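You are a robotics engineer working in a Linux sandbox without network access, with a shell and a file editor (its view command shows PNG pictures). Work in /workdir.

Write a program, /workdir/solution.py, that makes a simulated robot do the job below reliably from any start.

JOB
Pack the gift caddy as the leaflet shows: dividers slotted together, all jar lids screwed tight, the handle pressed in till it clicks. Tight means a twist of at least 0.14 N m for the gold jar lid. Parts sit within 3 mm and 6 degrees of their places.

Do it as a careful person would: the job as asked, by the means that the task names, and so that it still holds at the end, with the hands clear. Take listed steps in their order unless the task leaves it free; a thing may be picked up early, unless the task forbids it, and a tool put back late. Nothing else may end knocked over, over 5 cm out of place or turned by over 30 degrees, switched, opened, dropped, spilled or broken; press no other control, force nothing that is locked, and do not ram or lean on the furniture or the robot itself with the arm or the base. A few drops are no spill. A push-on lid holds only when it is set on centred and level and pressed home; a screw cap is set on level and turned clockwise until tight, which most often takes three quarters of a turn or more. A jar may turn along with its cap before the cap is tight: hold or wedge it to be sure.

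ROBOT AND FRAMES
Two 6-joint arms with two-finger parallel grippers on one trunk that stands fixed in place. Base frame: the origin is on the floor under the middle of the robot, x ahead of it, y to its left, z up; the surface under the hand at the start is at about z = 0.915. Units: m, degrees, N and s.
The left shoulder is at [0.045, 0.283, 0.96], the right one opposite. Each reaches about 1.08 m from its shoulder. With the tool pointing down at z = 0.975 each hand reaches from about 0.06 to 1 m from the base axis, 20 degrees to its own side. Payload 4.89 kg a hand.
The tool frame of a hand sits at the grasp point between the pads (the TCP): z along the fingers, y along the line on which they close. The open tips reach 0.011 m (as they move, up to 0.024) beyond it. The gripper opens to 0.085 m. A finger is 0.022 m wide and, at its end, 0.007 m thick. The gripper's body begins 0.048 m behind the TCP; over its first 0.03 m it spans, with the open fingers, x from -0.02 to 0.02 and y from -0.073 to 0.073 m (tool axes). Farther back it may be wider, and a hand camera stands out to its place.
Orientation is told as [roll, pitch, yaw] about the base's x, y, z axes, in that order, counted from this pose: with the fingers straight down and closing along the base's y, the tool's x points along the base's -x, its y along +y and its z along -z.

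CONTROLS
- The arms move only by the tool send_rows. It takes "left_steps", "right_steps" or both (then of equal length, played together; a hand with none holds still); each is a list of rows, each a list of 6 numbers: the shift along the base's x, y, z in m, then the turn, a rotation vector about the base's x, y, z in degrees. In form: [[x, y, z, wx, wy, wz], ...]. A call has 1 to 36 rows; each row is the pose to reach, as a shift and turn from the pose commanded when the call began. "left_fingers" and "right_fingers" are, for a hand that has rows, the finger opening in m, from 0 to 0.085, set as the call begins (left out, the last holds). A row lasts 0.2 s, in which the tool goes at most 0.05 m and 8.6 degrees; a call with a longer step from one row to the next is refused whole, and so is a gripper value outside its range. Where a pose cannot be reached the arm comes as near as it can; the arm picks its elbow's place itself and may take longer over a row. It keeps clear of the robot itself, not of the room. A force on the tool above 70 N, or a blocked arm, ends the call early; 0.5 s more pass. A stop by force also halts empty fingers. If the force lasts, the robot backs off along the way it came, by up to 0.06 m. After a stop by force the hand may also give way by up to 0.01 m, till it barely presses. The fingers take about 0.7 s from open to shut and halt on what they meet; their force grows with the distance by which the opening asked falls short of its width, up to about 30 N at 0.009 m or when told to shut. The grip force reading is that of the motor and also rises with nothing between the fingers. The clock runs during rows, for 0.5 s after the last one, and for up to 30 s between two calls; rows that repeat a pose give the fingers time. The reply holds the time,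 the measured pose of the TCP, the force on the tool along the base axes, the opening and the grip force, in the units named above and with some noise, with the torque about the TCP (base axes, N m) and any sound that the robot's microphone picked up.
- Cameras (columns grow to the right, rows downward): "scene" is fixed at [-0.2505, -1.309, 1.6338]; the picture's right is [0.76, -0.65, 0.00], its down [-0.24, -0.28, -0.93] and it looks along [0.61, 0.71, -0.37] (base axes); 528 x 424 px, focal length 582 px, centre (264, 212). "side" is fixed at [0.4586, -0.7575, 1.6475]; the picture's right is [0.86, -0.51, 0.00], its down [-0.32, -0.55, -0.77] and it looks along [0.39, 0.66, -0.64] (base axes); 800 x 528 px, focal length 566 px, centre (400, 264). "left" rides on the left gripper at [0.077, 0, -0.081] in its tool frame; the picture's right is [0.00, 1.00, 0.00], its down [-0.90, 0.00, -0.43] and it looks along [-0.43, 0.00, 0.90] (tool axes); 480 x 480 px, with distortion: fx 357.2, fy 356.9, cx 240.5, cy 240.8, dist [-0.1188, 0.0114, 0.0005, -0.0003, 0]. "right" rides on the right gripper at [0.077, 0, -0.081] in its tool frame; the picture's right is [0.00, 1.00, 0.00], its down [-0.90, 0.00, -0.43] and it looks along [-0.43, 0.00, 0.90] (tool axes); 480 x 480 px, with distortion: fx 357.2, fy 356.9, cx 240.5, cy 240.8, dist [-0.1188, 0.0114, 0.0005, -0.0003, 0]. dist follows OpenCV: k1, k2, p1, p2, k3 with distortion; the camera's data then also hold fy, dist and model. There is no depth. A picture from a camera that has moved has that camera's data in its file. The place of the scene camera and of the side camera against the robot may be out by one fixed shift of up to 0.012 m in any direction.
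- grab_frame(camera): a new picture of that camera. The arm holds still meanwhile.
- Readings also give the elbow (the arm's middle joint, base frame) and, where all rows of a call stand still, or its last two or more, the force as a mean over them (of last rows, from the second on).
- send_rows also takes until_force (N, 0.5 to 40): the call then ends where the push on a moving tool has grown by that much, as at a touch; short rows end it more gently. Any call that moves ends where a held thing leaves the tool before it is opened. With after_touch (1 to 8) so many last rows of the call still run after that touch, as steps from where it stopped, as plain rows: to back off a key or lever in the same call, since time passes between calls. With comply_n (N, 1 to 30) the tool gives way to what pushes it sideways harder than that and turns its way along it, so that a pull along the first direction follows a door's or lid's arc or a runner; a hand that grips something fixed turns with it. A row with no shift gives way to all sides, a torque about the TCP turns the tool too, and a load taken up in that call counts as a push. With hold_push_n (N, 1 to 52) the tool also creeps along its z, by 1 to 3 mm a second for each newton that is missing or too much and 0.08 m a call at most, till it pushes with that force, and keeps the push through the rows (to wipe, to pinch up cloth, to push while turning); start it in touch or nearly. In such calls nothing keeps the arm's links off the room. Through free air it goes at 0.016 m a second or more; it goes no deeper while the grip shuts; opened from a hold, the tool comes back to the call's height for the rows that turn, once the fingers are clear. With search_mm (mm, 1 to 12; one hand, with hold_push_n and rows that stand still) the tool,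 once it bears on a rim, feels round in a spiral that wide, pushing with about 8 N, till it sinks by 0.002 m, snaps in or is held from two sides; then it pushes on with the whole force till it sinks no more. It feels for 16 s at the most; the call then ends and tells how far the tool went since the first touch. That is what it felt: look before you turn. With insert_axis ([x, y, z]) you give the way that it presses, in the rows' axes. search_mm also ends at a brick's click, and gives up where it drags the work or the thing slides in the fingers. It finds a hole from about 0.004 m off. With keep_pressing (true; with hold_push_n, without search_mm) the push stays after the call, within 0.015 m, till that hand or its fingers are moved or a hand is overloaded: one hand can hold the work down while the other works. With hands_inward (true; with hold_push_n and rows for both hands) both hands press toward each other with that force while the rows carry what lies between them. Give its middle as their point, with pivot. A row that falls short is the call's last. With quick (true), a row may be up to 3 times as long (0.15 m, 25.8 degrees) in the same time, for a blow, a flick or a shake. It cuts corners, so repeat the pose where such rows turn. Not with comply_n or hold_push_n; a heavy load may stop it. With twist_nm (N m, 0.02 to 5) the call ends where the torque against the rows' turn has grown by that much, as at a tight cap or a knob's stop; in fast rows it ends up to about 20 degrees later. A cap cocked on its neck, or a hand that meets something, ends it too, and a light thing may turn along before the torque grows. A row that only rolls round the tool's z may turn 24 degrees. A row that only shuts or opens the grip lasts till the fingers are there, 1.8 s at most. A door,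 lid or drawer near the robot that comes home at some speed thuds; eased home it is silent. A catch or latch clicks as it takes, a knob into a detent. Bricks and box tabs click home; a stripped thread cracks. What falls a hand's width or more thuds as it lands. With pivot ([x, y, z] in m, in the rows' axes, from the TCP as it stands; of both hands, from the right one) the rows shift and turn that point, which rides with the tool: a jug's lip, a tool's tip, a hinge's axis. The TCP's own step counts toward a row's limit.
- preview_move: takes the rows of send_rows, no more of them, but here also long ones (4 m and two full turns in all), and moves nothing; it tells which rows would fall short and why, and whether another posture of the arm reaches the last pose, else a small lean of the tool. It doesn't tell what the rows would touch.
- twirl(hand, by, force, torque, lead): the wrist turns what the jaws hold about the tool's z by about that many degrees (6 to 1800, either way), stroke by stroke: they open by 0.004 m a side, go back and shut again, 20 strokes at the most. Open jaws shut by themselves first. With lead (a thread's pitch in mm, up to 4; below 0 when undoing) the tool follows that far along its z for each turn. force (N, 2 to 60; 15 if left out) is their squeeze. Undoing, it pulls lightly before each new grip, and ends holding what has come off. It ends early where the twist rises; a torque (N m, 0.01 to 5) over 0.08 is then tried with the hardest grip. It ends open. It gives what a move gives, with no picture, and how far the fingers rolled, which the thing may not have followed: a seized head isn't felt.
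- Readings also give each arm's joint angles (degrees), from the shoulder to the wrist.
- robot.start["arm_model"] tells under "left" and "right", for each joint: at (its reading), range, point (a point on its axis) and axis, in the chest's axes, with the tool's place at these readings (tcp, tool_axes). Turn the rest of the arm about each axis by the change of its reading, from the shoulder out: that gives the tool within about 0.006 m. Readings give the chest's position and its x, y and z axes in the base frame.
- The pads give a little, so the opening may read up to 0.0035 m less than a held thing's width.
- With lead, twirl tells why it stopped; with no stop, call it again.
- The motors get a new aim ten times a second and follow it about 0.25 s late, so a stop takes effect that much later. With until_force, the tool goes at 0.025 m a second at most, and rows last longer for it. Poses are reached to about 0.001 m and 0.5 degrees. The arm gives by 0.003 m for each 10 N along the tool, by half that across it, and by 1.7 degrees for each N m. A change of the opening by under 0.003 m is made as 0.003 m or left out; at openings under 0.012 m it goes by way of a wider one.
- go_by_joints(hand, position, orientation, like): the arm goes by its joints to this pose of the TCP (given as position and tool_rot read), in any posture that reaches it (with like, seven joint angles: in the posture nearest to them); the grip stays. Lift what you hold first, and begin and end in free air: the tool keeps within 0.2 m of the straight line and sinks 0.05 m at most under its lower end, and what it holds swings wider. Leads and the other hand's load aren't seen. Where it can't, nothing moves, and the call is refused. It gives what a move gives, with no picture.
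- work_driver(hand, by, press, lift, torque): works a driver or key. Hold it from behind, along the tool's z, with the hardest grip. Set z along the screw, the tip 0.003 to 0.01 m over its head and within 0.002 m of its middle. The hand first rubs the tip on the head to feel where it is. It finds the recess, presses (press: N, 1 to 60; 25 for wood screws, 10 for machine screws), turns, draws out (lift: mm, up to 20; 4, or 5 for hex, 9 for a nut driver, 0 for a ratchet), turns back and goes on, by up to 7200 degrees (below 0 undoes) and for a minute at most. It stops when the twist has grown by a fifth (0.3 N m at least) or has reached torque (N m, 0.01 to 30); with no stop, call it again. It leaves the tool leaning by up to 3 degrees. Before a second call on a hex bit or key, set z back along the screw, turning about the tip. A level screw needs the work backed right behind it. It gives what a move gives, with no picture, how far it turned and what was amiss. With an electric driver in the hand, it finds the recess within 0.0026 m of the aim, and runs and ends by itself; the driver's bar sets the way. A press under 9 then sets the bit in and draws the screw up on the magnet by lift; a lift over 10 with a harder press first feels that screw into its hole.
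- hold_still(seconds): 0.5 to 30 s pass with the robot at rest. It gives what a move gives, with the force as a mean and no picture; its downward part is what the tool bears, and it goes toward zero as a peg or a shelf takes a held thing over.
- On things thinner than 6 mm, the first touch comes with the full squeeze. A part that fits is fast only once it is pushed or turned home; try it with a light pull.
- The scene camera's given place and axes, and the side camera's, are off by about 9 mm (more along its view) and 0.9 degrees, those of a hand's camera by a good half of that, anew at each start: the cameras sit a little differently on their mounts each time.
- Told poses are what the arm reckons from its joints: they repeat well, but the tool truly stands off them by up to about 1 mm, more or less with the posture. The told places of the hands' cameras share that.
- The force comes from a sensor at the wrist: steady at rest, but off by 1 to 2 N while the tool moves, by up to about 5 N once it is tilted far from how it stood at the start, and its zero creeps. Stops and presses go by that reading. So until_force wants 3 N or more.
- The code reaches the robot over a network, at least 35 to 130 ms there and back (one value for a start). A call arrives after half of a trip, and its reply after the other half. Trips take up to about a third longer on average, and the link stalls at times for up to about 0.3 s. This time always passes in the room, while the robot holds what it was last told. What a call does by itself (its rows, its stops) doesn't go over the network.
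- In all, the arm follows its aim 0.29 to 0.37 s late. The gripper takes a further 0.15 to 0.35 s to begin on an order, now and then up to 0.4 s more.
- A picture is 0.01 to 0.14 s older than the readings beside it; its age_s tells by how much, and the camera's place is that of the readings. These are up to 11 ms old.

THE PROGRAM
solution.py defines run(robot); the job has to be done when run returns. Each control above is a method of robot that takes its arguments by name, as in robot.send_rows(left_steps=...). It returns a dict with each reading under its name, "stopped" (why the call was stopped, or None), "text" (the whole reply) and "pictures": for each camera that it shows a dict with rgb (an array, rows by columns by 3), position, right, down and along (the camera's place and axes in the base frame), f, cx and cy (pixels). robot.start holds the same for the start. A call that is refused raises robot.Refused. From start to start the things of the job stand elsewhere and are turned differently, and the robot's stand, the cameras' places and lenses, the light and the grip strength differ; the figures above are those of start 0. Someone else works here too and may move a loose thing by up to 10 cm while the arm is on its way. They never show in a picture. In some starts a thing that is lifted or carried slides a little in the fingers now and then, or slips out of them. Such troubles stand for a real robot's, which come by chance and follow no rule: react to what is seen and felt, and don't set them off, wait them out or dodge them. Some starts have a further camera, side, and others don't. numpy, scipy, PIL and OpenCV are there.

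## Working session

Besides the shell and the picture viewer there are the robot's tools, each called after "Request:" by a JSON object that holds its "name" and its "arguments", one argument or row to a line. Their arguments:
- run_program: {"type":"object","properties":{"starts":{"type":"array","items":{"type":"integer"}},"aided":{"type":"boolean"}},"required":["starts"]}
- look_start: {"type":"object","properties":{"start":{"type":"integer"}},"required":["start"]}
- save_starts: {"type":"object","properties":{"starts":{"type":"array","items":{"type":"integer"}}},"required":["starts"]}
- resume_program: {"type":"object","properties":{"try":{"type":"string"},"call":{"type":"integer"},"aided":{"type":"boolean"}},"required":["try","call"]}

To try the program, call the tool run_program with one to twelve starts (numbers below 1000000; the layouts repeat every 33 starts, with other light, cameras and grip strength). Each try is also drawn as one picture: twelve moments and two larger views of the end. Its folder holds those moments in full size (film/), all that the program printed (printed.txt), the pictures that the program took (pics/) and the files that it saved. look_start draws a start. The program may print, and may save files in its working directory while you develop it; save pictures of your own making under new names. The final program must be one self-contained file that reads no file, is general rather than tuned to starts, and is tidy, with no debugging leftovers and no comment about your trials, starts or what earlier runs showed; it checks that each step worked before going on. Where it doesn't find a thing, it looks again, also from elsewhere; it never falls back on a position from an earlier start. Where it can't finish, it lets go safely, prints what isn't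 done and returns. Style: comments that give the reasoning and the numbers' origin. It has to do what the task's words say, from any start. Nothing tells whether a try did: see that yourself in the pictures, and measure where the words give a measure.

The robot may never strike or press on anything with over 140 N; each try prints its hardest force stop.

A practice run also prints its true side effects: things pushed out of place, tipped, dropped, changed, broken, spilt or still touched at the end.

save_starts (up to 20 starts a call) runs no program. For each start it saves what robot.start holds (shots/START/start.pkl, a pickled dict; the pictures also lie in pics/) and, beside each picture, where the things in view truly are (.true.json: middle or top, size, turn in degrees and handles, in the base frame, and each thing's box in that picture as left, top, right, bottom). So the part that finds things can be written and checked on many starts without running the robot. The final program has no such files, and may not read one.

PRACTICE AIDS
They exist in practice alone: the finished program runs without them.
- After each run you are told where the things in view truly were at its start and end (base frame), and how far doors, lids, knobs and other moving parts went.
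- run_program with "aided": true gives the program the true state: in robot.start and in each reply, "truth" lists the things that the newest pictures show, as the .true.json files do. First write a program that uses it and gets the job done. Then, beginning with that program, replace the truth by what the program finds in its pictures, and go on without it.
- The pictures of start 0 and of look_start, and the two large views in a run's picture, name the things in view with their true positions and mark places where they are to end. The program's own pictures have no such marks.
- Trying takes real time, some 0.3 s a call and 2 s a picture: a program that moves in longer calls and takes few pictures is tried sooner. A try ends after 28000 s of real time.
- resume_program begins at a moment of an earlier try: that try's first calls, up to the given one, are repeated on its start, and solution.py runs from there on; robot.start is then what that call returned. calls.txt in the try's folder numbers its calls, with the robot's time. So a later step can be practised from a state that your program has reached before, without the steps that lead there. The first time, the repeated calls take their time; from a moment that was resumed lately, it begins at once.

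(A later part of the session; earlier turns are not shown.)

```bash
cd /workdir/dev; cat p30_shapes.py p40_fit.py p50_search.py
```

```text
# ---------------------------------------------------------------------------------------------
# Shapes. Each stands on z = 0 of its own frame; labels and the caddy's heart face its -y.
# ---------------------------------------------------------------------------------------------

class Boxes:
    """A shape made of boxes, each given as (x0, x1, y0, y1, z0, z1) in mm."""

    def __init__(self, boxes, spacing=0.004):
        boxes = np.array(boxes, float) / 1000
        self.lo, self.hi = boxes[:, 0::2], boxes[:, 1::2]
        self.height = self.hi[:, 2].max()
        self.middle = (self.lo.min(0) + self.hi.max(0)) / 2
        points, tangents, faces, normals = [], [], [], []
        eye = np.eye(3)
        for lo, hi in zip(self.lo, self.hi):
            mid, half = (lo + hi) / 2, (hi - lo) / 2
            ticks = [(np.arange(n) + 0.5) / n * 2 - 1 for n in np.ceil(2 * half / spacing).astype(int)]
            for k in range(3):
                i, j = (k + 1) % 3, (k + 2) % 3
                for a in (-1, 1):
                    for b in (-1, 1):
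                        line = mid + half * (a * eye[i] + b * eye[j] + ticks[k][:, None] * eye[k])
                        # Where another box touches, the edge is no outer edge of the whole.
                        line = line[~self.inside(line + 1e-4 * (a * eye[i] - b * eye[j]))
                                    & ~self.inside(line - 1e-4 * (a * eye[i] - b * eye[j]))]
                        points.append(line)
                        tangents.append(np.tile(eye[k], (len(line), 1)))
                    u, v = [g.reshape(-1, 1) for g in np.meshgrid(ticks[i][::2], ticks[j][::2])]
                    faces.append(mid + half * (a * eye[k] + u * eye[i] + v * eye[j]))
        self.points, self.tangents = np.concatenate(points), np.concatenate(tangents)
        self.faces = np.concatenate(faces)

    def inside(self, points):
        return ((points[..., None, :] > self.lo) & (points[..., None, :] < self.hi)).all(-1).any(-1)

    def distance(self, points):
        """From each point to the nearest box; below 0 inside."""
        out = np.maximum(self.lo - points[:, None], points[:, None] - self.hi)
        return (np.linalg.norm(np.maximum(out, 0), axis=-1) + np.minimum(out.max(-1), 0)).min(-1)

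    def hides(self, points, eye):
        """Whether the shape lies between each point and the eye (slab test)."""
        ray = (eye - points)[:, None] + 1e-12
        t0, t1 = (self.lo + 5e-5 - points[:, None]) / ray, (self.hi - 5e-5 - points[:, None]) / ray
        enter, leave = np.minimum(t0, t1).max(-1), np.maximum(t0, t1).min(-1)
        return ((enter < leave) & (leave > 0) & (enter < 1)).any(-1)

    def edges(self, eye):
        shown = ~self.hides(self.points, eye)
        return self.points[shown], self.tangents[shown]

    def surface(self, eye):
        return self.faces[~self.hides(self.faces, eye)]


class Turned:
    """A round shape, given by its outline as (radius, height) in mm from the foot to the top.
    The rings listed in `marked` show as edges even where they are not on the silhouette."""

    def __init__(self, outline, marked, spacing=0.003):
        self.outline, self.marked, self.spacing = np.array(outline, float) / 1000, marked, spacing
        self.height = self.outline[:, 1].max()
        self.middle = vec(0, 0, self.height / 2)
        closed = np.r_[[[0, self.outline[0, 1]]], self.outline, [[0, self.outline[-1, 1]]]]
        self.strips = list(zip(closed, closed[1:]))
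        self.normals = [unit(vec(b[1] - a[1], a[0] - b[0])) for a, b in self.strips]
        self.faces = np.concatenate([self.ring(*(a + (b - a) * t), 2 * spacing)[0] for a, b in self.strips
                                     for t in self.ticks(a, b, 2 * spacing)])

    @staticmethod
    def ticks(a, b, spacing):
        count = int(np.ceil(np.linalg.norm(b - a) / spacing))
        return (np.arange(count) + 0.5) / count

    @staticmethod
    def ring(r, z, spacing):
        angle = np.linspace(0, 2 * np.pi, int(np.ceil(2 * np.pi * r / spacing)), endpoint=False)
        c, s = np.cos(angle), np.sin(angle)
        return np.c_[r * c, r * s, z + 0 * c], np.c_[-s, c, 0 * c]

    def inside(self, points):
        radius = np.interp(points[..., 2], self.outline[:, 1], self.outline[:, 0], 0, 0)
        return np.hypot(points[..., 0], points[..., 1]) < radius - 2e-4

    def hides(self, points, eye):
        ray = eye - points
        ray /= np.linalg.norm(ray, axis=1, keepdims=True)
        nearest = ((self.middle - points) * ray).sum(1, keepdims=True)
        steps = np.maximum(nearest + np.linspace(-0.6, 0.6, 50) * max(self.height, 0.05), 0.002)
        return self.inside(points[:, None] + steps[..., None] * ray[:, None]).any(1)

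    def edges(self, eye):
        points, tangents = [], []
        for k, (r, z) in enumerate(self.outline):
            ring, along = self.ring(r, z, self.spacing)
            facing = [((eye - ring) * np.c_[ring[:, :2] / r * n[0], n[1] + 0 * ring[:, 2]]).sum(1) > 0
                      for n in self.normals[k:k + 2]]
            keep = (facing[0] | facing[1]) if k in self.marked else (facing[0] ^ facing[1])
            points.append(ring[keep])
            tangents.append(along[keep])
        for (a, b), n in zip(self.strips[1:-1], self.normals[1:-1]):
            # The rays graze a cone where its normal is square to them.
            grazing = (n @ a - n[1] * eye[2]) / (n[0] * np.hypot(eye[0], eye[1]) + 1e-12)
            for sign in (-1, 1) if abs(grazing) < 1 else ():
                out = heading(bearing(eye) + sign * np.degrees(np.arccos(grazing)))
                line = a + (b - a) * self.ticks(a, b, self.spacing)[:, None]
                points.append(line[:, :1] * out + line[:, 1:] * UP)
                tangents.append(np.tile(unit((b - a)[0] * out + (b - a)[1] * UP), (len(line), 1)))
        points, tangents = np.concatenate(points), np.concatenate(tangents)
        shown = ~self.hides(points, eye)
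        return points[shown], tangents[shown]

    def surface(self, eye):
        return self.faces[~self.hides(self.faces, eye)]


def mirrored(*boxes):
    """The boxes with their mirror images in x and y, each once."""
    return sorted({(*sorted((a * x0, a * x1)), *sorted((b * y0, b * y1)), z0, z1)
                   for x0, x1, y0, y1, z0, z1 in boxes for a in (-1, 1) for b in (-1, 1)})


# Sizes in mm, measured in rectified hand camera pictures.
CADDY = Boxes(mirrored((-128.6, 128.6, -66.8, 66.8, 0, 8),            # floor
                       (-128.6, 128.6, 60.2, 66.8, 8, 50.3),          # long walls
                       (120.15, 128.6, -60.2, 60.2, 8, 50.3),         # end walls
                       (120.15, 128.6, -16, 16, 50.3, 117.2),         # uprights
                       (120.15, 128.6, 6.4, 16, 117.2, 134.6)))       # their forks
LONG = Boxes(mirrored((-119, 119, -1.5, 1.5, 0, 21), (1.9, 58.1, -1.5, 1.5, 21, 42),
                      (61.9, 119, -1.5, 1.5, 21, 42)), 0.003)
SHORT = Boxes(mirrored((-59, 59, -1.5, 1.5, 21, 41.8), (2, 59, -1.5, 1.5, 0, 21)), 0.003)
HANDLE = Boxes(mirrored((-130.2, 130.2, -5.8, 5.8, 0.5, 14), (130.2, 134, -10.3, 10.3, 0, 15)), 0.003)
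TIN = Boxes([(-21.7, 21.7, -21.7, 21.7, 0, 64), (-22.8, 22.8, -22.8, 22.8, 64, 75.2)], 0.003)
# A jar's clear neck (39.5 mm across, up to 66 mm) hardly shows; the jam inside it does.
JAR = Turned([(20.9, 0), (22.9, 3), (22.9, 48.7), (19.75, 54.4), (16.75, 54.5), (16.75, 60.4)], (3, 5))
JAR_GLASS = Turned([(23.5, 0), (23.5, 50), (19.75, 54.4), (19.75, 66)], (3,))
BOTTLE = Turned([(20.5, 0), (22.5, 3), (22.5, 52), (10, 71), (10, 77.5), (11.8, 77.6), (11.8, 91.3)], (5, 6))
LID = Turned([(22.4, 0), (22.4, 13.2)], (1,))

# ---------------------------------------------------------------------------------------------
# Fitting shapes to pictures
# ---------------------------------------------------------------------------------------------

EDGE_STEP = 5.0     # tone change per pixel that counts as half an edge; grain gives about 1 to 2


def shown_edges(shape, pose, view, others=()):
    """Points and directions (base frame) of the shape's edges that the view should show."""
    points, tangents = shape.edges(pose.local(view.p))
    points, tangents = pose(points), tangents @ pose.R.T
    keep = view.sees(points)
    for other, place in others:
        keep[keep] = ~other.hides(place.local(points[keep]), place.local(view.p))
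    return points[keep], tangents[keep]


def edge_normals(view, points, tangents):
    """Pixels of edge points with the unit vectors along and across the edge in the picture."""
    pixels = view.project(points)
    along = view.project(points + 1e-4 * tangents) - pixels
    along /= np.linalg.norm(along, axis=1, keepdims=True) + 1e-12
    return pixels, along, along[:, ::-1] * [1, -1]


def nearest_edges(view, points, tangents, reach):
    """Seeks the picture's edge within `reach` pixels across each model edge.
    Gives the pixel found, the direction across the edge and a weight from 0 to 1."""
    pixels, along, across = edge_normals(view, points, tangents)
    offsets = np.arange(-reach - 1, reach + 1.25, 0.5)
    strip = (pixels[:, None, None] + offsets[:, None, None] * across[:, None, None]
             + np.arange(-2, 2.1)[:, None] * along[:, None, None])
    profile = view.sample(view.tones, strip).mean(2)
    strength = np.linalg.norm(profile[:, 2:] - profile[:, :-2], axis=-1)
    middle, offsets = strength[:, 1:-1], offsets[2:-2]
    peaks = (middle >= strength[:, :-2]) & (middle >= strength[:, 2:])
    merit = peaks * np.sqrt(middle) * np.exp(-0.5 * (offsets / (0.8 * reach)) ** 2)
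    rows, best = np.arange(len(points)), merit.argmax(1)
    shift = offsets[best] + 0.5 * peak_offset(*[strength[rows, best + k] for k in range(3)])
    found = middle[rows, best] * peaks[rows, best]
    return pixels + shift[:, None] * across, across, found ** 2 / (found ** 2 + EDGE_STEP ** 2)


def fit(shape, guess, views, spread, others=(), reaches=(5, 3, 2, 2), axes=np.eye(3)):
    """Moves the pose till the shape's edges lie on the pictures' edges. `spread` says how far the
    guess may be off: along each of the axes in m (its middle), and about each in degrees.
    Gives the pose and the share of its shown edges that the pictures bear out."""
    spread = np.array(spread, float)
    centre, x, support = guess(shape.middle), np.zeros(6), 0.0

    def posed(x):
        R = turn(axes @ x[3:]) @ guess.R
        return Pose(centre + axes @ x[:3] - R @ shape.middle, R)

    for reach in reaches:
        pose, seen = posed(x), []
        for view in views:
            points, tangents = shown_edges(shape, pose, view, others)
            if len(points) >= 5:
                seen.append((view, pose.local(points), *nearest_edges(view, points, tangents, reach)))
        if not seen:
            return guess, 0.0
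        weight = np.concatenate([s[4] for s in seen])

        def gaps(x):
            pose = posed(x)
            return np.concatenate([((v.project(pose(q)) - at) * across).sum(1) for v, q, at, across, _ in seen])

        for _ in range(4):
            gap = gaps(x)
            slope = np.stack([(gaps(x + step) - gap) / step.sum()
                              for step in np.diag([1e-5] * 3 + [1e-2] * 3)], 1) * spread
            # Neighbouring edge points err together, so each counts as if good to 2 pixels only.
            w = weight / (1 + (gap / (0.25 * reach)) ** 2) / 2.0 ** 2
            x = x - spread * np.linalg.solve(slope.T @ (slope * w[:, None]) + np.eye(6),
                                             slope.T @ (w * gap) + x / spread)
        support = float(np.mean(weight * (np.abs(gaps(x)) < 1.2)))
    return posed(x), support


# ---------------------------------------------------------------------------------------------
# Searching the counter
# ---------------------------------------------------------------------------------------------

CELL = 0.002        # grid of the maps; a pixel covers about 1 mm at the distance of an overview
MARGIN = 72         # cells round the searched area, for the caddy's half diagonal
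SIGHT = 0.62        # beyond this a pixel covers more than a cell's worth of detail
WAYS = 8            # edge directions told apart


class Maps:
    """The views laid onto level planes. Seen so, a level edge or a point of a thing falls on the
    same cell in every view, and moving the thing only shifts its pattern."""

    def __init__(self, views, lo, hi):
        self.views, self.lo = views, np.array(lo[:2])
        self.count = np.ceil((np.array(hi[:2]) - self.lo) / (2 * CELL)).astype(int) + 1
        self.ticks = [self.lo[k] + CELL * np.arange(-MARGIN, 2 * self.count[k] + MARGIN) for k in (0, 1)]
        self.levels, self.layers = {}, {}

    def level(self, z):
        if z not in self.levels:
            x, y = np.meshgrid(*self.ticks, indexing="ij")
            grid = np.dstack([x, y, np.full_like(x, z)])
            self.levels[z] = []
            for view in self.views:
                near = np.linalg.norm(grid - view.p, axis=-1, keepdims=True) < SIGHT
                at = np.where(near, view.project(grid), -9).astype(np.float32)
                self.levels[z].append((view, at, view.sample(view.clear, at)))
        return self.levels[z]

    def layer(self, z, what):
        """Mean over the views of a colour's likeness, or of the edges that run one way."""
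        if (z, what) not in self.layers:
            level = self.level(z)
            watchers = np.maximum(sum(clear for _, _, clear in level), 1)
            if what in COLOURS:
                self.layers[z, what] = sum(v.sample(v.likeness(what), at) for v, at, _ in level) / watchers
            else:
                sums = np.zeros((WAYS, *watchers.shape), np.float32)
                for v, at, clear in level:
                    tones = v.sample(v.tones, at)
                    dx, dy = [cv2.Sobel(tones, -1, *d, scale=0.125) for d in ((0, 1), (1, 0))]
                    xx, yy, xy = (dx * dx).sum(-1), (dy * dy).sum(-1), (dx * dy).sum(-1)
                    strength = (xx + yy) / (xx + yy + EDGE_STEP ** 2) * cv2.erode(clear, None)
                    for k in range(WAYS):
                        c, s, _ = heading(180 * k / WAYS + 90)
                        share = (c * c * xx + s * s * yy + 2 * c * s * xy) / (xx + yy + 1e-6)
                        sums[k] += cv2.dilate((strength * share ** 6).astype(np.float32), None)
                self.layers.update({(z, k): sums[k] / watchers for k in range(WAYS)})
        return self.layers[z, what]

    def mean(self, points, whats, step):
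        """For each place of the area: the mean of the layers under the points moved there."""
        total = np.zeros(self.count, np.float32)
        cells = np.round(points[:, :2] / CELL).astype(int) + MARGIN
        for (i, j), z, what in zip(cells, np.round(points[:, 2] / step) * step, whats):
            total += self.layer(round(z, 4), what)[i:i + 2 * self.count[0]:2, j:j + 2 * self.count[1]:2]
        return total / len(points)

    def likely(self, shape, colour, rest, yaws, number):
        """The best few places for a shape that lies as `rest` does, turned by one of the yaws."""
        points, tangents = shape.edges(rest.local(rest(shape.middle) + 5 * UP + [0.01, 0.01, 0]))
        points, tangents = rest(points), tangents @ rest.R.T
        # Low edges are mostly hidden in a slanted view; upright ones are not level.
        keep = (np.abs(tangents[:, 2]) < 0.5) & (points[:, 2] > COUNTER + 0.3 * (points[:, 2].max() - COUNTER))
        pick = np.random.default_rng(0).permutation
        chosen = pick(np.flatnonzero(keep))[:160]
        points, tangents, faces = points[chosen], tangents[chosen], pick(rest(shape.faces))[:100]
        faces = faces + 0.15 * (rest(shape.middle) - faces)
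        # Just outside the shape the colour should end; that rules out the borders of large areas.
        lo, hi = faces.min(0) - 0.016, faces.max(0) + 0.016
        round_it = [(1 - t) * lo + t * hi for t in vec(*[c for u in np.linspace(0, 1, 8) for side in (0, 1)
                                                         for c in ((u, side, 0.5), (side, u, 0.5))])]
        scores = []
        for yaw in yaws:
            Q = about_z(yaw)
            ways = [int(round((bearing(t) + yaw) / 180 * WAYS)) % WAYS for t in tangents]
            inside, outside = [self.mean(p @ Q.T, [colour] * len(p), 0.012) for p in (faces, np.array(round_it))]
            scores.append(self.mean(points @ Q.T, ways, 0.004) * np.sqrt(np.maximum(inside - 0.8 * outside, 0)))
        best, which = np.max(scores, 0), np.argmax(scores, 0)
        peaks = np.argwhere((best == ndimage.maximum_filter(best, 7)) & (best > 0.1))
        peaks = sorted(peaks, key=lambda c: -best[tuple(c)])[:number]
        return [Pose([*(self.lo + 2 * CELL * c), 0], about_z(yaws[which[tuple(c)]])) @ rest for c in peaks]


def colour_share(shape, colour, pose, views, others=()):
    """How much of the shape's shown surface has the colour."""
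    values = []
    for view in views:
        points = shape.surface(pose.local(view.p))
        points = pose(points + 0.1 * (shape.middle - points))
        points = points[view.sees(points)]
        for other, place in others:
            points = points[~other.hides(place.local(points), place.local(view.p))]
        values.append(view.sample(view.likeness(colour), view.project(points)) if len(points) else [])
    values = np.concatenate(values)
    return float(values.sum() / max(len(values), 15))
```

```bash
cd /workdir/dev; cat p60_parts.py p70_scene.py
```

```text
# ---------------------------------------------------------------------------------------------
# The parts, their places in the caddy, and how the hand may hold them
# ---------------------------------------------------------------------------------------------

BOARD = COUNTER + 0.009     # top of the board and of the tray on which the parts are laid out


@lru_cache(None)
def hand_shape(width_mm):
    """The hand in its tool frame: pads, fingers, links, body, wrist and camera. The sizes are the
    task's, and those of the fingers' backs as the cameras show them."""
    w, tip = width_mm / 2, 1000 * tip_reach(width_mm / 1000)
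    links = 61 + 12 * width_mm / 85
    return Boxes(mirrored((-11, 11, w, w + 6.5, tip - 8.5, tip), (-11, 11, w, w + 12, tip - 36, tip - 8.5),
                          (-19, 19, w, w + 24, tip - 42, tip - 36), (-19, 19, w, w + 36, -48, tip - 42),
                          (-20, 20, -links, links, -78, -48), (-45, 45, -45, 45, -240, -78))
                 + [(45, 102, -25, 25, -125, -72)], 0.05)


def grips(width, tips, yaws, leans):
    """Tool poses in a part's frame, each with a cost: the finger tips' middle at one of `tips`
    (mm), the hand turned by a yaw and leaned about the line on which the fingers close."""
    found = []
    for tip, yaw, lean in itertools.product(tips, yaws, leans):
        R = tool(yaw) @ turn([0, lean, 0])
        found.append((Pose(vec(*tip) / 1000 - R[:, 2] * tip_reach(width), R), abs(lean) / 8))
    return found


class Part:
    """One thing of the job. `seat` is its place in the caddy's frame (x, y, z in mm, and yaw),
    `period` the turn after which it looks the same (0: round), `hand` the arm on its side."""

    def __init__(self, name, shape, colour, hand, seat, period, width, holds):
        self.name, self.shape, self.colour, self.hand = name, shape, colour, hand
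        self.seat = Pose(vec(*seat[:3]) / 1000, about_z(seat[3]))
        self.period, self.width, self.holds = period, width, holds
        self.pose = None            # in the base frame, once found
        self.packed = False

    def solid(self):
        """Points all over it, to keep the hand clear of."""
        shape = JAR_GLASS if self.shape is JAR else self.shape
        return self.pose(np.r_[shape.faces, shape.edges(vec(0.01, 0.01, 5))[0]])

    def seats(self):
        return [self.seat @ Pose(np.zeros(3), about_z(yaw)) for yaw in range(0, 360, self.period or 10)]


def leaflet_parts():
    """The parts in the leaflet's order. Seen from the heart's side, x runs to the right; the cells
    are 60 mm squares, and each aim lies between a cell's middle and that of its clear space."""
    every, leans = range(0, 360, 10), (0, -8, 8, -16, 16, -24, 24)
    # A short divider is held off its middle, where the fingers pass the long one and the uprights.
    long = grips(0.003, [(0, 0, 24)], (0, 180), leans)
    short = grips(0.003, [(-37, 0, 24), (37, 0, 24)], (0, 180), leans)
    tin = grips(0.047, [(0, 0, 55)], (0, 90, 180, 270), leans)
    cap = grips(0.0236, [(0, 0, 77)], every, leans)
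    neck = grips(0.0395, [(0, 0, 55.5)], every, leans)
    rim = grips(0.046, [(0, 0, 3.5)], every, leans)
    bar = grips(0.012, [(0, 0, 3)], (0, 180), (0,))
    xs = (-90.4, -30, 30, 90.4)
    return [
        Part("long divider", LONG, "card", "left", (0, 0, 8, 0), 180, 0.003, long),
        *[Part(f"short divider {k + 1}", SHORT, "card", "left", (x, 0, 8, 90), 180, 0.003, short)
          for k, x in enumerate((-60, 0, 60))],
        Part("cocoa tin", TIN, "cocoa", "left", (xs[2], 30.4, 8, 0), 90, 0.047, tin),
        Part("tea tin", TIN, "tea", "left", (xs[1], 30.4, 8, 0), 90, 0.047, tin),
        Part("maple syrup", BOTTLE, "maple", "right", (xs[0], 30.4, 8, 0), 0, 0.0236, cap),
        Part("honey", BOTTLE, "honey", "right", (xs[3], 30.4, 8, 0), 0, 0.0236, cap),
        *[Part(f"{jam} jar", JAR, jam, "right", (x, -30.4, 8, 0), 0, 0.0395, neck)
          for jam, x in zip(("strawberry", "apricot", "blueberry", "mint"), xs)],
        *[Part(f"lid {k + 1}", LID, "gold", "right", (x, -30.4, 63, 0), 0, 0.046, rim) for k, x in enumerate(xs)],
        Part("handle", HANDLE, "walnut", "right", (0, 0, 116.7, 0), 180, 0.012, bar),
    ]


def caddy_part():
    """The caddy is held by a long wall, between two ribs."""
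    walls = grips(0.0066, [(x, y, 24) for x in (-30, 30) for y in (-63.5, 63.5)], (0, 180), (0, -10, 10))
    return Part("caddy", CADDY, "pine", "left", (0, 0, 0, 0), 360, 0.0066, walls)


def heart_share(pose, views):
    """How red the spot is where the caddy's heart would be; None if no view faces that wall."""
    spot = pose(vec(*[(x, -0.0668, z) for x in np.linspace(-0.076, -0.064, 4) for z in (0.021, 0.026, 0.031)]))
    shares = [view.sample(view.likeness("heart"), view.project(spot)).mean() for view in views
              if unit(spot.mean(0) - view.p) @ pose.R[:, 1] > 0.2 and view.sees(spot).all()]
    return max(shares, default=None)


# ---------------------------------------------------------------------------------------------
# Knowing where things are
# ---------------------------------------------------------------------------------------------

WORK_SPOT = vec(0.57, 0.03, COUNTER)    # free counter that both arms reach with the hand upright
AREA = (0.45, -0.78), (1.06, 0.86)      # the part of the counter within the arms' reach
SURE = 0.30         # rating from which a part counts as seen; look-alikes stay under about 0.2


def look_pose(target, yaw, dip, distance):
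    """Tool pose whose camera looks at the target along a bearing, `dip` degrees below level."""
    R = tool(yaw, (64.5 - dip) * heading(yaw - 90))
    return Pose(target - R @ (distance * CAMERA_ALONG + CAMERA_AT), R)


class Scene:
    """The two arms, the parts, and all the looking that keeps the parts' poses up to date."""

    def __init__(self, robot):
        self.link = Link(robot)
        self.arms = {name: Arm(self.link, name) for name in ("left", "right")}
        self.caddy, self.parts = caddy_part(), leaflet_parts()

    def other(self, arm):
        return self.arms["right" if arm.name == "left" else "left"]

    def known(self, but=None):
        return [part for part in [self.caddy, *self.parts] if part.pose is not None and part is not but]

    def covers(self, part, at=None):
        """What may hide some of the part: (shape, pose) of its neighbours."""
        at = part.pose if at is None else at
        return [(o.shape, o.pose) for o in self.known(part)
                if np.linalg.norm(o.pose.p - at.p) < (0.3 if CADDY in (o.shape, part.shape) else 0.16)]

    def set_caddy(self, pose):
        for part in self.parts:
            if part.packed:
                part.pose = pose @ self.caddy.pose.inverse @ part.pose
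        self.caddy.pose = pose

    def calibrate(self, arm):
        """Finds the camera's place on its mount from five views of the bare counter. Turning the
        hand shows the sideways errors; the two leaned views show those of height and tilt."""
        for x, y in ((0.58, 0.25), (0.56, 0.12), (0.55, 0.33)):
            views = []
            for z, R in ((1.10, tool(90)), (1.15, tool(45, (0, 15, 0))), (1.10, tool(0)),
                         (1.08, tool(-45, (10, 10, 0))), (1.10, tool(-90))):
                arm.go(Pose([x, arm.side * y, z], R), fingers=OPEN)
                views.append(arm.picture())
            mount, misfit, matches = solve_mount(views)
            if misfit < 0.0003 and matches > 100:       # sound matches agree to about 0.1 mm
                arm.mount, arm.gain = mount, counter_gain(views)
                return
        raise Trouble(f"the {arm.name} camera could not be calibrated")

    def overview(self, arm):
        """Three views of the arm's half of the counter; it ends over its own side."""
        views = []
        for y, yaw in ((0.10, 10), (0.33, 0), (0.58, -10)):
            arm.go(Pose([0.65, arm.side * y + 0.04, 1.27], tool(arm.side * yaw)), fingers=OPEN)
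            views.append(arm.picture())
        return views

    def rate(self, part, pose, views, spread, reaches=(6, 4, 2, 2), more=(), axes=np.eye(3)):
        """Fits the part near a pose. The rating is high only if both edges and colour agree."""
        views = [v for v in views if np.linalg.norm(v.p - pose.p) < SIGHT]
        covers = self.covers(part, pose) + list(more)
        pose, support = fit(part.shape, pose, views, spread, covers, reaches, axes)
        share = colour_share(part.shape, part.colour, pose, views, covers) if views else 0.0
        return pose, support ** 2 * np.sqrt(min(share / 0.4, 1))

    def search(self, part, maps):
        """The best-rated place for the part in the maps that no other known part takes up."""
        reach = np.linalg.norm(part.shape.faces[:, :2], axis=1).max()
        step = np.degrees(0.005 / reach)        # the ends then miss by 2.5 mm at most
        yaws = np.arange(0, min(part.period, 180), step) if part.period else [0]
        level = COUNTER if part is self.caddy else (COUNTER + BOARD) / 2
        tilt = 0.2 if part is self.caddy else 0.5
        best = None, 0.0
        for guess in maps.likely(part.shape, part.colour, Pose([0, 0, level]), yaws, 9):
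            if self.taken(part, guess):
                continue
            found = self.rate(part, guess, maps.views, (0.004, 0.004, 0.001 if part is self.caddy else 0.004, tilt, tilt, 3))
            best = max(best, found, key=lambda f: f[1])
        return best

    def taken(self, part, pose):
        """Whether the middle of the pose lies in another known part, as a look-alike's does."""
        middle = pose(part.shape.middle)
        return any(np.linalg.norm(o.solid() - middle, axis=1).min() < 0.012
                   or np.linalg.norm(o.pose(o.shape.middle) - middle) < 0.02 for o in self.known(part)
                   if o is not self.caddy)

    def survey(self):
        views = []
        for arm in self.arms.values():
            self.calibrate(arm)
            views += self.overview(arm)
        maps = Maps(views, *AREA)
        for part in [self.caddy, *self.parts]:
            pose, rating = self.search(part, maps)
            note(part, pose, rating)
            if rating > SURE:
                part.pose = pose
        if self.caddy.pose is not None:
            self.face_heart(views)

    def face_heart(self, views):
        """The caddy's shape is the same both ways round; the heart tells which is its front.
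        Returns whether the heart itself was seen."""
        flipped = self.caddy.pose @ Pose(np.zeros(3), about_z(180))
        here, there = heart_share(self.caddy.pose, views), heart_share(flipped, views)
        if (there or 0) > max(here or 0, 0.4) or (there is None and here is not None and here < 0.1):
            self.caddy.pose = flipped
        return max(here or 0, there or 0) > 0.4

    def find(self, part, arm):
        """Looks for a part that is not where it was thought to be: first round its last place,
        from three sides, then over the whole counter."""
        last, part.pose = part.pose, None
        for wide in (False, True):
            if wide:
                views, area = [], AREA
                for looker in self.arms.values():
                    self.rise(looker)
                    self.stand_aside(self.other(looker))
                    views += self.overview(looker)
            elif last is None:
                continue
            else:
                views, area = [], (last.p[:2] - 0.16, last.p[:2] + 0.16)    # moves go up to 0.1 m
                self.rise(arm)
                out = bearing(last.p - arm.shoulder)
                for yaw in (-35, 0, 35):
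                    arm.go(arm.within_reach(look_pose(last.p, out + yaw, 58, 0.38)), fingers=OPEN)
                    views.append(arm.picture())
            pose, rating = self.search(part, Maps(views, *area))
            note(part, pose, rating)
            if rating > SURE:
                part.pose = pose
                return views
        raise Trouble(f"the {part.name} is not to be found")

    def rise(self, arm, level=1.09):
        """Takes the TCP straight up to where the empty hand clears the caddy's uprights."""
        if arm.p[2] < level - 0.002:
            arm.go(arm.within_reach(arm.pose.moved((level - arm.p[2]) * UP)))

    def stand_aside(self, arm):
        goal = Pose([0.5, arm.side * 0.42, 1.2], tool(0))
        if arm.pose.gap(goal)[0] > 0.01:
            self.rise(arm)
            arm.go(goal, fingers=OPEN)

    def watch(self, arm, spot):
        """Sets an idle arm's camera where it sees a spot of the caddy from the side, with its
        fingers 0.17 m short of it: out of the way of the working hand and its camera."""
        goal = look_pose(vec(spot[0], spot[1], COUNTER + 0.075), -arm.side * 52, 32, 0.36)
        if arm.pose.gap(goal)[0] > 0.005:
            self.rise(arm)
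            arm.go(goal, fingers=OPEN)

    def hand_cover(self, arm):
        return hand_shape(round(1000 * arm.width)), arm.pose

    def two_views(self, arm, more=()):
        """The working hand's view and the watching one's, both laid on the caddy as the working
        hand sees it. What the two arms disagree on, about 1 mm, drops out that way."""
        watcher = self.other(arm)
        side, own = watcher.picture(), arm.picture()
        more = [*more, self.hand_cover(arm)]
        seen, rating = self.rate(self.caddy, self.caddy.pose, [side], (0.003, 0.003, 0.0015, 0.15, 0.15, 1), more=more)
        note(self.caddy, seen, rating, "side")
        if rating < 0.2:
            raise Moved("the caddy is not where it was")
        pose, support = fit(CADDY, seen, [own], (0.0012, 0.0012, 0.0008, 0.1, 0.1, 0.3),
                            self.covers(self.caddy) + more[:-1], (5, 3, 2, 2))
        note(self.caddy, pose, support, "own")
        side.carry(pose @ seen.inverse)
        self.set_caddy(pose)
        return [own, side]


class Moved(Trouble):
    pass


def note(part, pose, rating, tag=""):
    pass
```

```bash
cd /workdir/dev; cat p80_job.py z_dev.py x4.py offline.py; cat ../build.sh ../lg.sh ../tmp/rp.py ../tmp/vm.py ../tmp/ed.py
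```

```text
# ---------------------------------------------------------------------------------------------
# Handling
# ---------------------------------------------------------------------------------------------

OVER_ALL = COUNTER + 0.15       # clears the caddy's uprights, the tallest thing on the way
OVER_PARTS = COUNTER + 0.115    # clears the bottles on the tray


class Job(Scene):
    def room(self, pose, width, points):
        """Distance between the hand at a pose and the nearest of the points."""
        near = pose.local(points[np.linalg.norm(points - pose([0, 0, -0.05]), axis=1) < 0.135])
        return hand_shape(round(1000 * width)).distance(near).min() if len(near) else 1.0

    def crowding(self, pose, width, points):
        """A cost that starts where less than 6 mm are left round the hand."""
        return (max(0.006 - self.room(pose, width, points), 0) / 0.002) ** 2

    def plan(self, part, goals):
        """Chooses the arm, the hold and one of the part's equivalent goals: within reach and with
        room for the fingers both where it is taken and where it is let go."""
        points = np.concatenate([o.solid() for o in self.known(part)] or [np.zeros((0, 3))])
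        takes = []
        for arm, (hold, cost) in itertools.product(self.arms.values(), part.holds):
            at = part.pose @ hold
            if arm.reaches(at) and arm.reaches(at.moved(0.025 * UP)):
                cost += (arm.posture(at)[1] / 100) ** 2 + 3 * (arm.name != part.hand)
                takes.append((cost + self.crowding(at, part.width + 0.014, points), arm, hold))
        best = np.inf, None, None, None
        for cost, arm, hold in sorted(takes, key=lambda take: take[0]):
            for goal in goals if cost < best[0] else ():
                at = goal @ hold
                total = cost + (arm.posture(at)[1] / 130) ** 2
                if total < best[0] and arm.reaches(at) and arm.reaches(at.moved(0.15 * UP)):
                    total += self.crowding(at, part.width + 0.006, points)
                    best = min(best, (total, arm, hold, goal), key=lambda b: b[0])
        if best[0] > 25:
            raise Trouble(f"there is no room to take the {part.name}")
        say("plan", part.name, round(best[0], 2), best[1].name, np.round(np.r_[yaw_and_lean((part.pose @ best[2]).R)]), np.round(np.r_[yaw_and_lean((best[3] @ best[2]).R)]))
        return best[1:]

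    def travel(self, arm, goal, below, fingers=None):
        """Up, across and down, so that what hangs `below` the TCP passes over everything."""
        level = OVER_ALL + below
        if np.linalg.norm((goal.p - arm.p)[:2]) > 0.03:
            self.rise(arm, level - 0.035)
            over = arm.within_reach(goal.moved(max(level - goal.p[2], 0) * UP))
            via = arm.p + 0.2 * (over.p - arm.p)
            arm.go(over, [vec(*via[:2], max(via[2], level))], fingers)
        if arm.aim.gap(goal)[0] > 0.001 or arm.aim.gap(goal)[1] > 1:
            arm.go(goal, fingers=fingers)

    def feel(self, arm, goal, step, force=4.0):
        """A slow move that ends at a touch. Gives how far short of the goal that was, or None."""
        stopped = arm.path(goal, step=step, until_force=force)
        return arm.pose.gap(goal)[0] if stopped else None

    def take(self, part, goals, watch_spot):
        """Grips the part after a fresh look at it. Gives the arm, the part's pose in the tool
        frame and the goal chosen."""
        for _ in range(4):
            if part.pose is None:
                self.find(part, self.arms[part.hand])
            arm, hold, goal = self.plan(part, goals)
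            self.watch(self.other(arm), watch_spot)
            at = part.pose @ hold
            self.travel(arm, arm.within_reach(at.moved(max(0.1, OVER_PARTS + 0.035 - at.p[2]) * UP)), 0.025, OPEN)
            pose, rating = self.rate(part, part.pose, [arm.picture()], (0.003, 0.003, 0.0007, 0.3, 0.3, 2), (9, 5, 3, 2))
            note(part, pose, rating, "hover")
            if rating < 0.2:
                self.find(part, arm)
                continue
            part.pose = pose
            at = part.pose @ hold
            arm.fingers(part.width + 0.016)
            if self.feel(arm, at.moved(0.025 * UP), 0.02, 5) is None and self.feel(arm, at, 0.004) is None:
                width = arm.fingers(max(part.width - 0.012, 0))
                say("grip", part.name, width)
                if -0.0045 < width - part.width < 0.003:
                    return arm, hold.inverse, goal
                arm.fingers(part.width + 0.016)
            self.rise(arm)
            self.find(part, arm)
        raise Trouble(f"the {part.name} could not be gripped")

    def fetch_caddy(self):
        """Brings the caddy to where both arms reach it, its heart toward the robot."""
        caddy, goal = self.caddy, Pose(WORK_SPOT, about_z(-90))
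        for _ in range(4):
            arm, held, _ = self.take(caddy, [goal], WORK_SPOT)
            arm.go(arm.pose.moved(0.02 * UP), step=0.01)
            # It is turned only once it is well clear of the leaflet and the parts.
            arm.go(Pose(WORK_SPOT + 0.02 * UP, caddy.pose.R) @ held.inverse, step=0.02)
            say("force", arm.force, arm.torque)
            arm.go(goal.moved(0.02 * UP) @ held.inverse)
            say("down", self.feel(arm, goal @ held.inverse, 0.002, 6))
            arm.fingers(0.025)
            self.rise(arm)
            caddy.pose = goal
            view = self.other(arm).picture()
            caddy.pose, rating = self.rate(caddy, goal, [view], (0.005, 0.005, 0.001, 0.1, 0.1, 3), (10, 6, 3, 2), [self.hand_cover(arm)])
            note(caddy, caddy.pose, rating, "placed")
            if self.face_heart([view]) and abs(wrap(caddy.pose.yaw + 90)) < 15:
                return
        raise Trouble("the caddy could not be brought to the work spot")

    def line_up(self, part, arm, held, seat, height):
        """Holds the part `height` over its seat, and corrects for how both cameras see it there."""
        for _ in range(4):
            goal = (self.caddy.pose @ seat).moved(height * UP)
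            arm.go(goal @ held.inverse)
            part.pose = arm.pose @ held
            views = self.two_views(arm)
            pose, rating = self.rate(part, part.pose, views, (0.003, 0.001, 0.003, 1, 4, 1), (8, 5, 3, 2, 2),
                                     [self.hand_cover(arm)], arm.R)
            note(part, pose, rating, "held")
            part.pose, held = pose, arm.pose.inverse @ pose
            miss, twist = pose.gap((self.caddy.pose @ seat).moved(height * UP))
            say("miss", miss, twist)
            if miss < 0.004 and twist < 2:
                break
        arm.go((self.caddy.pose @ seat).moved(height * UP) @ held.inverse)
        return held

    def bring(self, part, height):
        """Takes the part and lines it up over its seat."""
        arm, held, goal = self.take(part, [self.caddy.pose @ seat for seat in part.seats()], self.caddy.pose(part.seat.p))
        seat = self.caddy.pose.inverse @ goal
        arm.go(arm.pose.moved(0.025 * UP), step=0.008)
        self.travel(arm, goal.moved(height * UP) @ held.inverse, held.p[2])
        return arm, self.line_up(part, arm, held, seat, height), seat

    def put(self, part):
        height = 0.138 if part.shape is LONG else 0.055 if part.shape in (SHORT, TIN) else 0.06
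        arm, held, seat = self.bring(part, height)
        home = self.caddy.pose @ seat @ held.inverse
        if part.shape is LONG:
            centre = self.caddy.pose.p
            arm.go(arm.aim.turned([0, 0, 13], centre))
            say("slew", self.feel(arm, home.moved(0.046 * UP).turned([0, 0, 13], centre), 0.005))
            say("slew", arm.path(home.moved(0.046 * UP), sweep_step=1.5, until_force=5))
        short = self.feel(arm, home.moved(0.004 * UP), 0.003)
        say("down", short, arm.force)
        short = self.feel(arm, home.moved(-0.004 * UP), 0.001)
        say("down2", short, arm.force, (arm.p - home.p) * 1000)
        arm.fingers(max(part.width + 0.006, 0.014))
        arm.go(arm.pose.moved(0.03 * UP), step=0.01)
        arm.go(arm.pose.moved(0.07 * UP), fingers=OPEN)
        part.pose, part.packed = self.caddy.pose @ seat, True
        views = self.two_views(arm)
        part.pose, rating = self.rate(part, part.pose, views, (0.002, 0.002, 0.002, 1, 1, 1), more=[self.hand_cover(arm)])
        note(part, part.pose, rating, "packed")
        say("seat error", (self.caddy.pose.local(part.pose.p) - seat.p) * 1000, part.pose.gap(self.caddy.pose @ seat)[1])

    def steps(self):
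        return [self.survey, self.fetch_caddy] + [lambda part=part: self.put(part) for part in self.parts[:12]]


def say(*words):
    pass


def run(robot):
    for step in Job(robot).steps():
        step()


# ---- development wrapper ----
import pickle, os, time, traceback, copyreg
np.set_printoptions(precision=4, suppress=True, linewidth=170)
class _Robot:
    def __init__(s, r): s.r=r; s.start=r.start; s.Refused=r.Refused; s.n=0; s.truth={}; s.take(r.start)
    def take(s, rep):
        if 'truth' in rep: s.truth=rep['truth']
    def __getattr__(s, name):
        def f(**k):
            s.n+=1; rep=getattr(s.r,name)(**k); s.take(rep)
            _C.write(f"#{s.n} {name} { {a:(len(b) if 'steps' in a else b) for a,b in k.items()} }\n{rep.get('text','')[:1500]}\n"); _C.flush()
            if rep.get('stopped'): say('  STOP', rep['stopped'][:200])
            for l in rep.get('text','').splitlines():
                if any(w in l.lower() for w in ('sound','click','thud','crack')): say('  SOUND', l[:200])
            return rep
        return f
_L=open('log.txt','w'); _C=open('replies.txt','w'); _R=None
def say(*w):
    _L.write(f"#{_R.n} "+' '.join(f'{x:.4f}' if isinstance(x,float) else str(x) for x in w)+'\n'); _L.flush()
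_KEY={'lid':'lid','cocoa':'cocoa','tea':'tea t','long':'long','short':'short'}
def note(part,pose,rating,tag=''):
    if pose is None: return say(tag,part.name,'none')
    k=part.name.split()[0]; c=pose(part.shape.middle); err=''
    ts=[t for t in _R.truth if _KEY.get(k,k) in t['name']]
    if ts:
        t=min(ts,key=lambda t:np.linalg.norm(c[:2]-t['centre'][:2]))
        err=f"err {np.round((c-t['centre'])*1000,1)} {wrap(pose.yaw-t['yaw'],part.period or 360):.1f} tilt {t['tilt']}"
    say(tag,part.name,f'r={rating:.2f}',np.round(pose.p,4),f'{pose.yaw:.1f} t{pose.tilt:.1f}',err)
def _picture(self):
    shot=self.link.robot.grab_frame(camera=self.name)["pictures"][self.name]
    pickle.dump(dict(shot=shot,p=self.p,R=self.R,width=self.width,arm=self.name,mount=self.mount,gain=self.gain,truth=_R.truth),open(f'v{_R.n:04d}.pkl','wb'))
    return View(shot,self)
Arm.picture=_picture
def _state(job):
    return dict(arms={n:(a.mount,a.gain) for n,a in job.arms.items()},model=job.link.robot.start['arm_model'],chest=job.link.robot.start['chest position'],
                parts=[{k:((v.p,v.R) if isinstance(v,Pose) else v) for k,v in vars(p).items() if k in('pose','packed','done','label')} for p in [job.caddy,*job.parts]],reply={k:v for k,v in job.link.reply.items() if k!='pictures'})
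def run(robot):
    global _R
    _R=R=_Robot(robot); first=0
    if RESUME:
        S=pickle.load(open(RESUME,'rb')); R.start={**S['reply'],**R.start,'arm_model':S['model'],'chest position':S['chest']}; R.n=S['n']; first=S['step']
    job=Job(R)
    if RESUME:
        for n,(m,g) in S['arms'].items(): job.arms[n].mount,job.arms[n].gain=m,g
        for p,d in zip([job.caddy,*job.parts],S['parts']):
            for k,v in d.items(): setattr(p,k,Pose(*v) if k=='pose' and v is not None else v)
    try:
        for i,step in enumerate(job.steps()):
            if i<first: continue
            if i>=LAST: break
            pickle.dump({**_state(job),'n':R.n,'step':i},open(f's{i}.pkl','wb')); say('==== step',i,'t',job.link.reply.get('t'),'cpu',round(time.process_time()))
            step()
    except Exception:
        say(traceback.format_exc()); print(traceback.format_exc()[-600:])
def _put(self,part,f=None):
    for _ in range(3):
        try: return (f or self.put)(part)
        except Trouble as t:
            say('trouble',t); a=self.arms[part.hand]; a.fingers(part.width+0.016); self.rise(a)
def free_turn(self,part,arm):
    pts=np.concatenate([o.solid() for o in self.known(part) if not(o.shape is JAR and np.linalg.norm((o.pose.p-self.caddy.pose(part.seat.p))[:2])<.02)])
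    c=self.caddy.pose(part.seat.p)+(0.0035+tip_reach(.046))*UP
    out={}
    for yaw in range(-100,101,10):
        P=Pose(c,tool(yaw)); out[yaw]=min(self.room(P.moved(-.002*UP),.046,pts),self.room(P,.053,pts))*1000
    say(part.name,' '.join(f'{k}:{v:.0f}' for k,v in out.items()))
    best=(0,0)
    for a in out:
        n=0
        while out.get(a-n,-9)>2.0: n+=10
        best=max(best,(min(n-10,80),a))
    return best[1],best[0]
def lid(self,part,push,tw,jam,deg,w):
    arm=self.arms['right']; y0,span=free_turn(self,part,arm); say(y0,span)
    arm, held, goal = self.take(part, [self.caddy.pose @ seat for seat in part.seats()], self.caddy.pose(part.seat.p))
    goal=goal.turned([0,0,y0-yaw_and_lean((goal@held.inverse).R)[0]],goal.p)
    seat = self.caddy.pose.inverse @ goal
    arm.go(arm.pose.moved(0.025 * UP), step=0.008)
    self.travel(arm, goal.moved(.025 * UP) @ held.inverse, held.p[2])
    held=self.line_up(part,arm,held,seat,.025)
    home=self.caddy.pose@seat@held.inverse
    self.feel(arm,home.moved(0.008*UP),0.003)
    self.feel(arm,home.moved(-0.006*UP),0.001)
    def st(tag,s=''): say(tag,np.round((arm.p-home.p)*1000,1),round(yaw_and_lean(arm.R)[0],1),arm.force,arm.torque[2],arm.read('gripper_force'),[t['yaw'] for t in _R.truth if jam in t['name']],(s or '')[:150])
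    st('touch'); n=0
    rows=[np.r_[0,0,0,0,0,-a] for a in np.linspace(0,max(span,20),6)]
    s=arm.send(rows[:1]*3+rows,hold_push_n=10); self.other(arm).picture(); st('first',s)
    arm.fingers(0.053); arm.go(arm.pose.moved(0.02*UP)); arm.fingers(w)
    c=self.caddy.pose(part.seat.p)+(0.016+tip_reach(w))*UP
    y0,span={'straw':(95,80),'mint':(-25,70)}.get(jam,(80,150))
    for k in range(9):
        arm.go(Pose(c+0.006*UP,tool(y0)))
        self.feel(arm,Pose(c-0.006*UP,tool(y0)),0.001); st('top')
        arm.send([np.zeros(6)]*8,hold_push_n=push,keep_pressing=True); st('pressed')
        rows=[np.r_[0,0,0,0,0,-a] for a in np.linspace(0,span,int(span/deg)+1)][:34]
        s=arm.send(rows[:1]*2+rows,hold_push_n=push,twist_nm=tw); self.other(arm).picture(); st('stroke',s)
        say([t['yaw'] for t in _R.truth if 'lid' in t['name'] and np.linalg.norm(c[:2]-t['centre'][:2])<.02],arm.width)
        n+=bool(s)
        arm.go(arm.pose.moved(0.008*UP))
        if n==2: break
    arm.fingers(0.053); arm.go(arm.pose.moved(0.1*UP)); part.pose=self.caddy.pose@seat; part.packed=True
    views=self.two_views(arm)
    part.pose, rating = self.rate(part, part.pose, views, (0.002, 0.002, 0.003, 1, 1, 1), more=[self.hand_cover(arm)])
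    note(part, part.pose, rating, "packed")
Job.steps=lambda self:[None]*14+[lambda k=k,a=a:_put(self,self.parts[12+k],lambda p:lid(self,p,*a)) for k,a in enumerate([(35,.2,'straw',5,.034),(40,.24,'apri',5,.036),(25,.4,'blueb',5,.034),(45,.26,'mint',4,.030)])]
import pickle,glob,os,sys,time,types
src=''.join(open(f).read() for f in sorted(glob.glob('/workdir/dev/p[0-9]*.py')))
exec(compile(src,'parts','exec'))
np.set_printoptions(precision=4,suppress=True,linewidth=170)
def load(run): return pickle.load(open(run+'/data.pkl','rb'))
def mkview(d,mount=None,gain=np.ones(3)):
    arm=types.SimpleNamespace(p=d['p'],R=d['R'],width=d['width'],gain=gain,mount=np.zeros(6) if mount is None else mount)
    return View(d['shot'],arm)
def mounts(run):
    f=run+'/mounts.pkl'
    if not os.path.exists(f):
        S=load(run)['shots']
        pickle.dump({h:solve_mount([mkview(S[f'{h[0]}cal{i}']) for i in range(5)])[0] for h in('left','right')},open(f,'wb'))
    return pickle.load(open(f,'rb'))
def views(run):
    D=load(run); M=mounts(run)
    G={h:counter_gain([mkview(D['shots'][f'{h[0]}cal{i}'],M[h]) for i in range(5)]) for h in M}
    return {k:mkview(d,M[d['arm']],G[d['arm']]) for k,d in D['shots'].items()},D['truth']
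def bgr(v,sc=1): return cv2.resize(np.ascontiguousarray(v.rgb[...,::-1].astype(np.uint8)),None,fx=sc,fy=sc,interpolation=cv2.INTER_CUBIC)
def dots(im,px,col,sc=1,r=1):
    for u,w in np.reshape(px,(-1,2)):
        if abs(u)<5000 and abs(w)<5000: cv2.circle(im,(int((u+.5)*sc*16-8),int((w+.5)*sc*16-8)),int(r*16),col,-1,cv2.LINE_AA,4)
def grid_im(ims,cols):
    ims=list(ims); H=max(i.shape[0] for i in ims); W=max(i.shape[1] for i in ims)
    ims=[cv2.copyMakeBorder(i,0,H-i.shape[0],0,W-i.shape[1],cv2.BORDER_CONSTANT) for i in ims]
    while len(ims)%cols: ims.append(ims[0]*0)
    return np.vstack([np.hstack(ims[i:i+cols]) for i in range(0,len(ims),cols)])
def ortho(v,o,ex,ey,xr,yr,s=5,step=10):
    """rectify onto plane o+a*ex+b*ey, ranges in mm, b upward"""
    a=np.arange(xr[0],xr[1],1/s); b=np.arange(yr[1],yr[0],-1/s); A,B=np.meshgrid(a,b)
    P=o+A[...,None]/1000*np.array(ex)+B[...,None]/1000*np.array(ey)
    px=v.project(P).astype(np.float32)
    im=cv2.remap(v.rgb,px,None,cv2.INTER_CUBIC)[...,::-1].clip(0,255).astype(np.uint8).copy()
    for x in range(int(np.ceil(xr[0]/step))*step,int(xr[1]),step):
        for y in range(int(np.ceil(yr[0]/step))*step,int(yr[1]),step):
            cv2.circle(im,(int(round((x-xr[0])*s)),int(round((yr[1]-y)*s))),1,(255,255,0),-1)
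        cv2.putText(im,str(x),(int((x-xr[0])*s)-8,im.shape[0]-3),0,.35,(255,255,255),1)
    for y in range(int(np.ceil(yr[0]/step))*step,int(yr[1]),step): cv2.putText(im,str(y),(0,int((yr[1]-y)*s)+3),0,.35,(255,255,255),1)
    return im
def vload(run,n):
    d=pickle.load(open(f'{run}/v{n:04d}.pkl','rb')); v=mkview(d,d['mount'],d['gain']); v.truth=d['truth']; v.arm=d['arm']; return v
def rot(im): return np.ascontiguousarray(im[::-1,::-1])
def overlay(v,items,sc=1.5):
    im=bgr(v,sc)
    for sh,P in items: dots(im,v.project(shown_edges(sh,P,v)[0]),(0,255,255),sc,.8)
    return rot(im)
#!/bin/bash
# build.sh [final | LAST [RESUME]]
cd /workdir
if [ "$1" = final ]; then cat dev/p[0-9]*.py > solution.py; else
(cat dev/p[0-9]*.py; echo "LAST=${1:-99}; RESUME='$2'"; cat dev/z_dev.py; [ -n "$3" ] && cat $3) > solution.py; fi
python -c "import ast;ast.parse(open('solution.py').read())"
#!/bin/bash
cat /workdir/runs/$1*/log.txt | grep -v -e 'side caddy' -e 'own caddy' -e 'force on the tool changed' -e ' miss ' | cut -c1-${2:-150}
# rp.py run a b hand : short table of replies
import sys,re,glob
run=glob.glob(f'/workdir/runs/{sys.argv[1]}*')[0]; a,b=int(sys.argv[2]),int(sys.argv[3]); h=sys.argv[4]
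for blk in open(run+'/replies.txt').read().split('\n#'):
    n=int(blk.lstrip('#').split()[0])
    if a<=n<=b and 'grab_frame' not in blk.split('\n')[0]:
        g=lambda k:(re.search(h+'_'+k+r'[^:]*: (.*)',blk) or [0,''])[1].replace(' ','')
        print(blk.split('\n')[0].replace("'",'').replace('send_rows ','').replace(h+'_','')[:95],'|',g('position'),g('tool_rot'),'F',g('wrist_force'),'T',g('ft_torque'),g('width'))
# vm.py run scale cols n...
import sys,pickle,cv2,numpy as np,glob
run=glob.glob(f'/workdir/runs/{sys.argv[1]}*')[0]; sc=float(sys.argv[2]); cols=int(sys.argv[3]); ims=[]
for n in sys.argv[4:]:
    d=pickle.load(open(f'{run}/v{int(n):04d}.pkl','rb'))
    im=cv2.resize(np.ascontiguousarray(d['shot']['rgb'][::-1,::-1,::-1]),None,fx=sc,fy=sc,interpolation=cv2.INTER_CUBIC); cv2.putText(im,n,(5,15),0,.5,(0,255,255),1); ims.append(im)
while len(ims)%cols: ims.append(ims[0]*0)
cv2.imwrite('/workdir/tmp/a.png',np.vstack([np.hstack(ims[i:i+cols]) for i in range(0,len(ims),cols)]))
def sub(f,*pairs):
    f='/workdir/dev/'+f; s=open(f).read()
    for a,b in zip(pairs[::2],pairs[1::2]):
        assert a in s,(f,a[:60]); s=s.replace(a,b)
    open(f,'w').write(s)
def between(f,a,b,new):
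    f='/workdir/dev/'+f; s=open(f).read(); i=s.index(a); j=s.index(b,i+1) if b else len(s)
    open(f,'w').write(s[:i]+new+s[j:])
```

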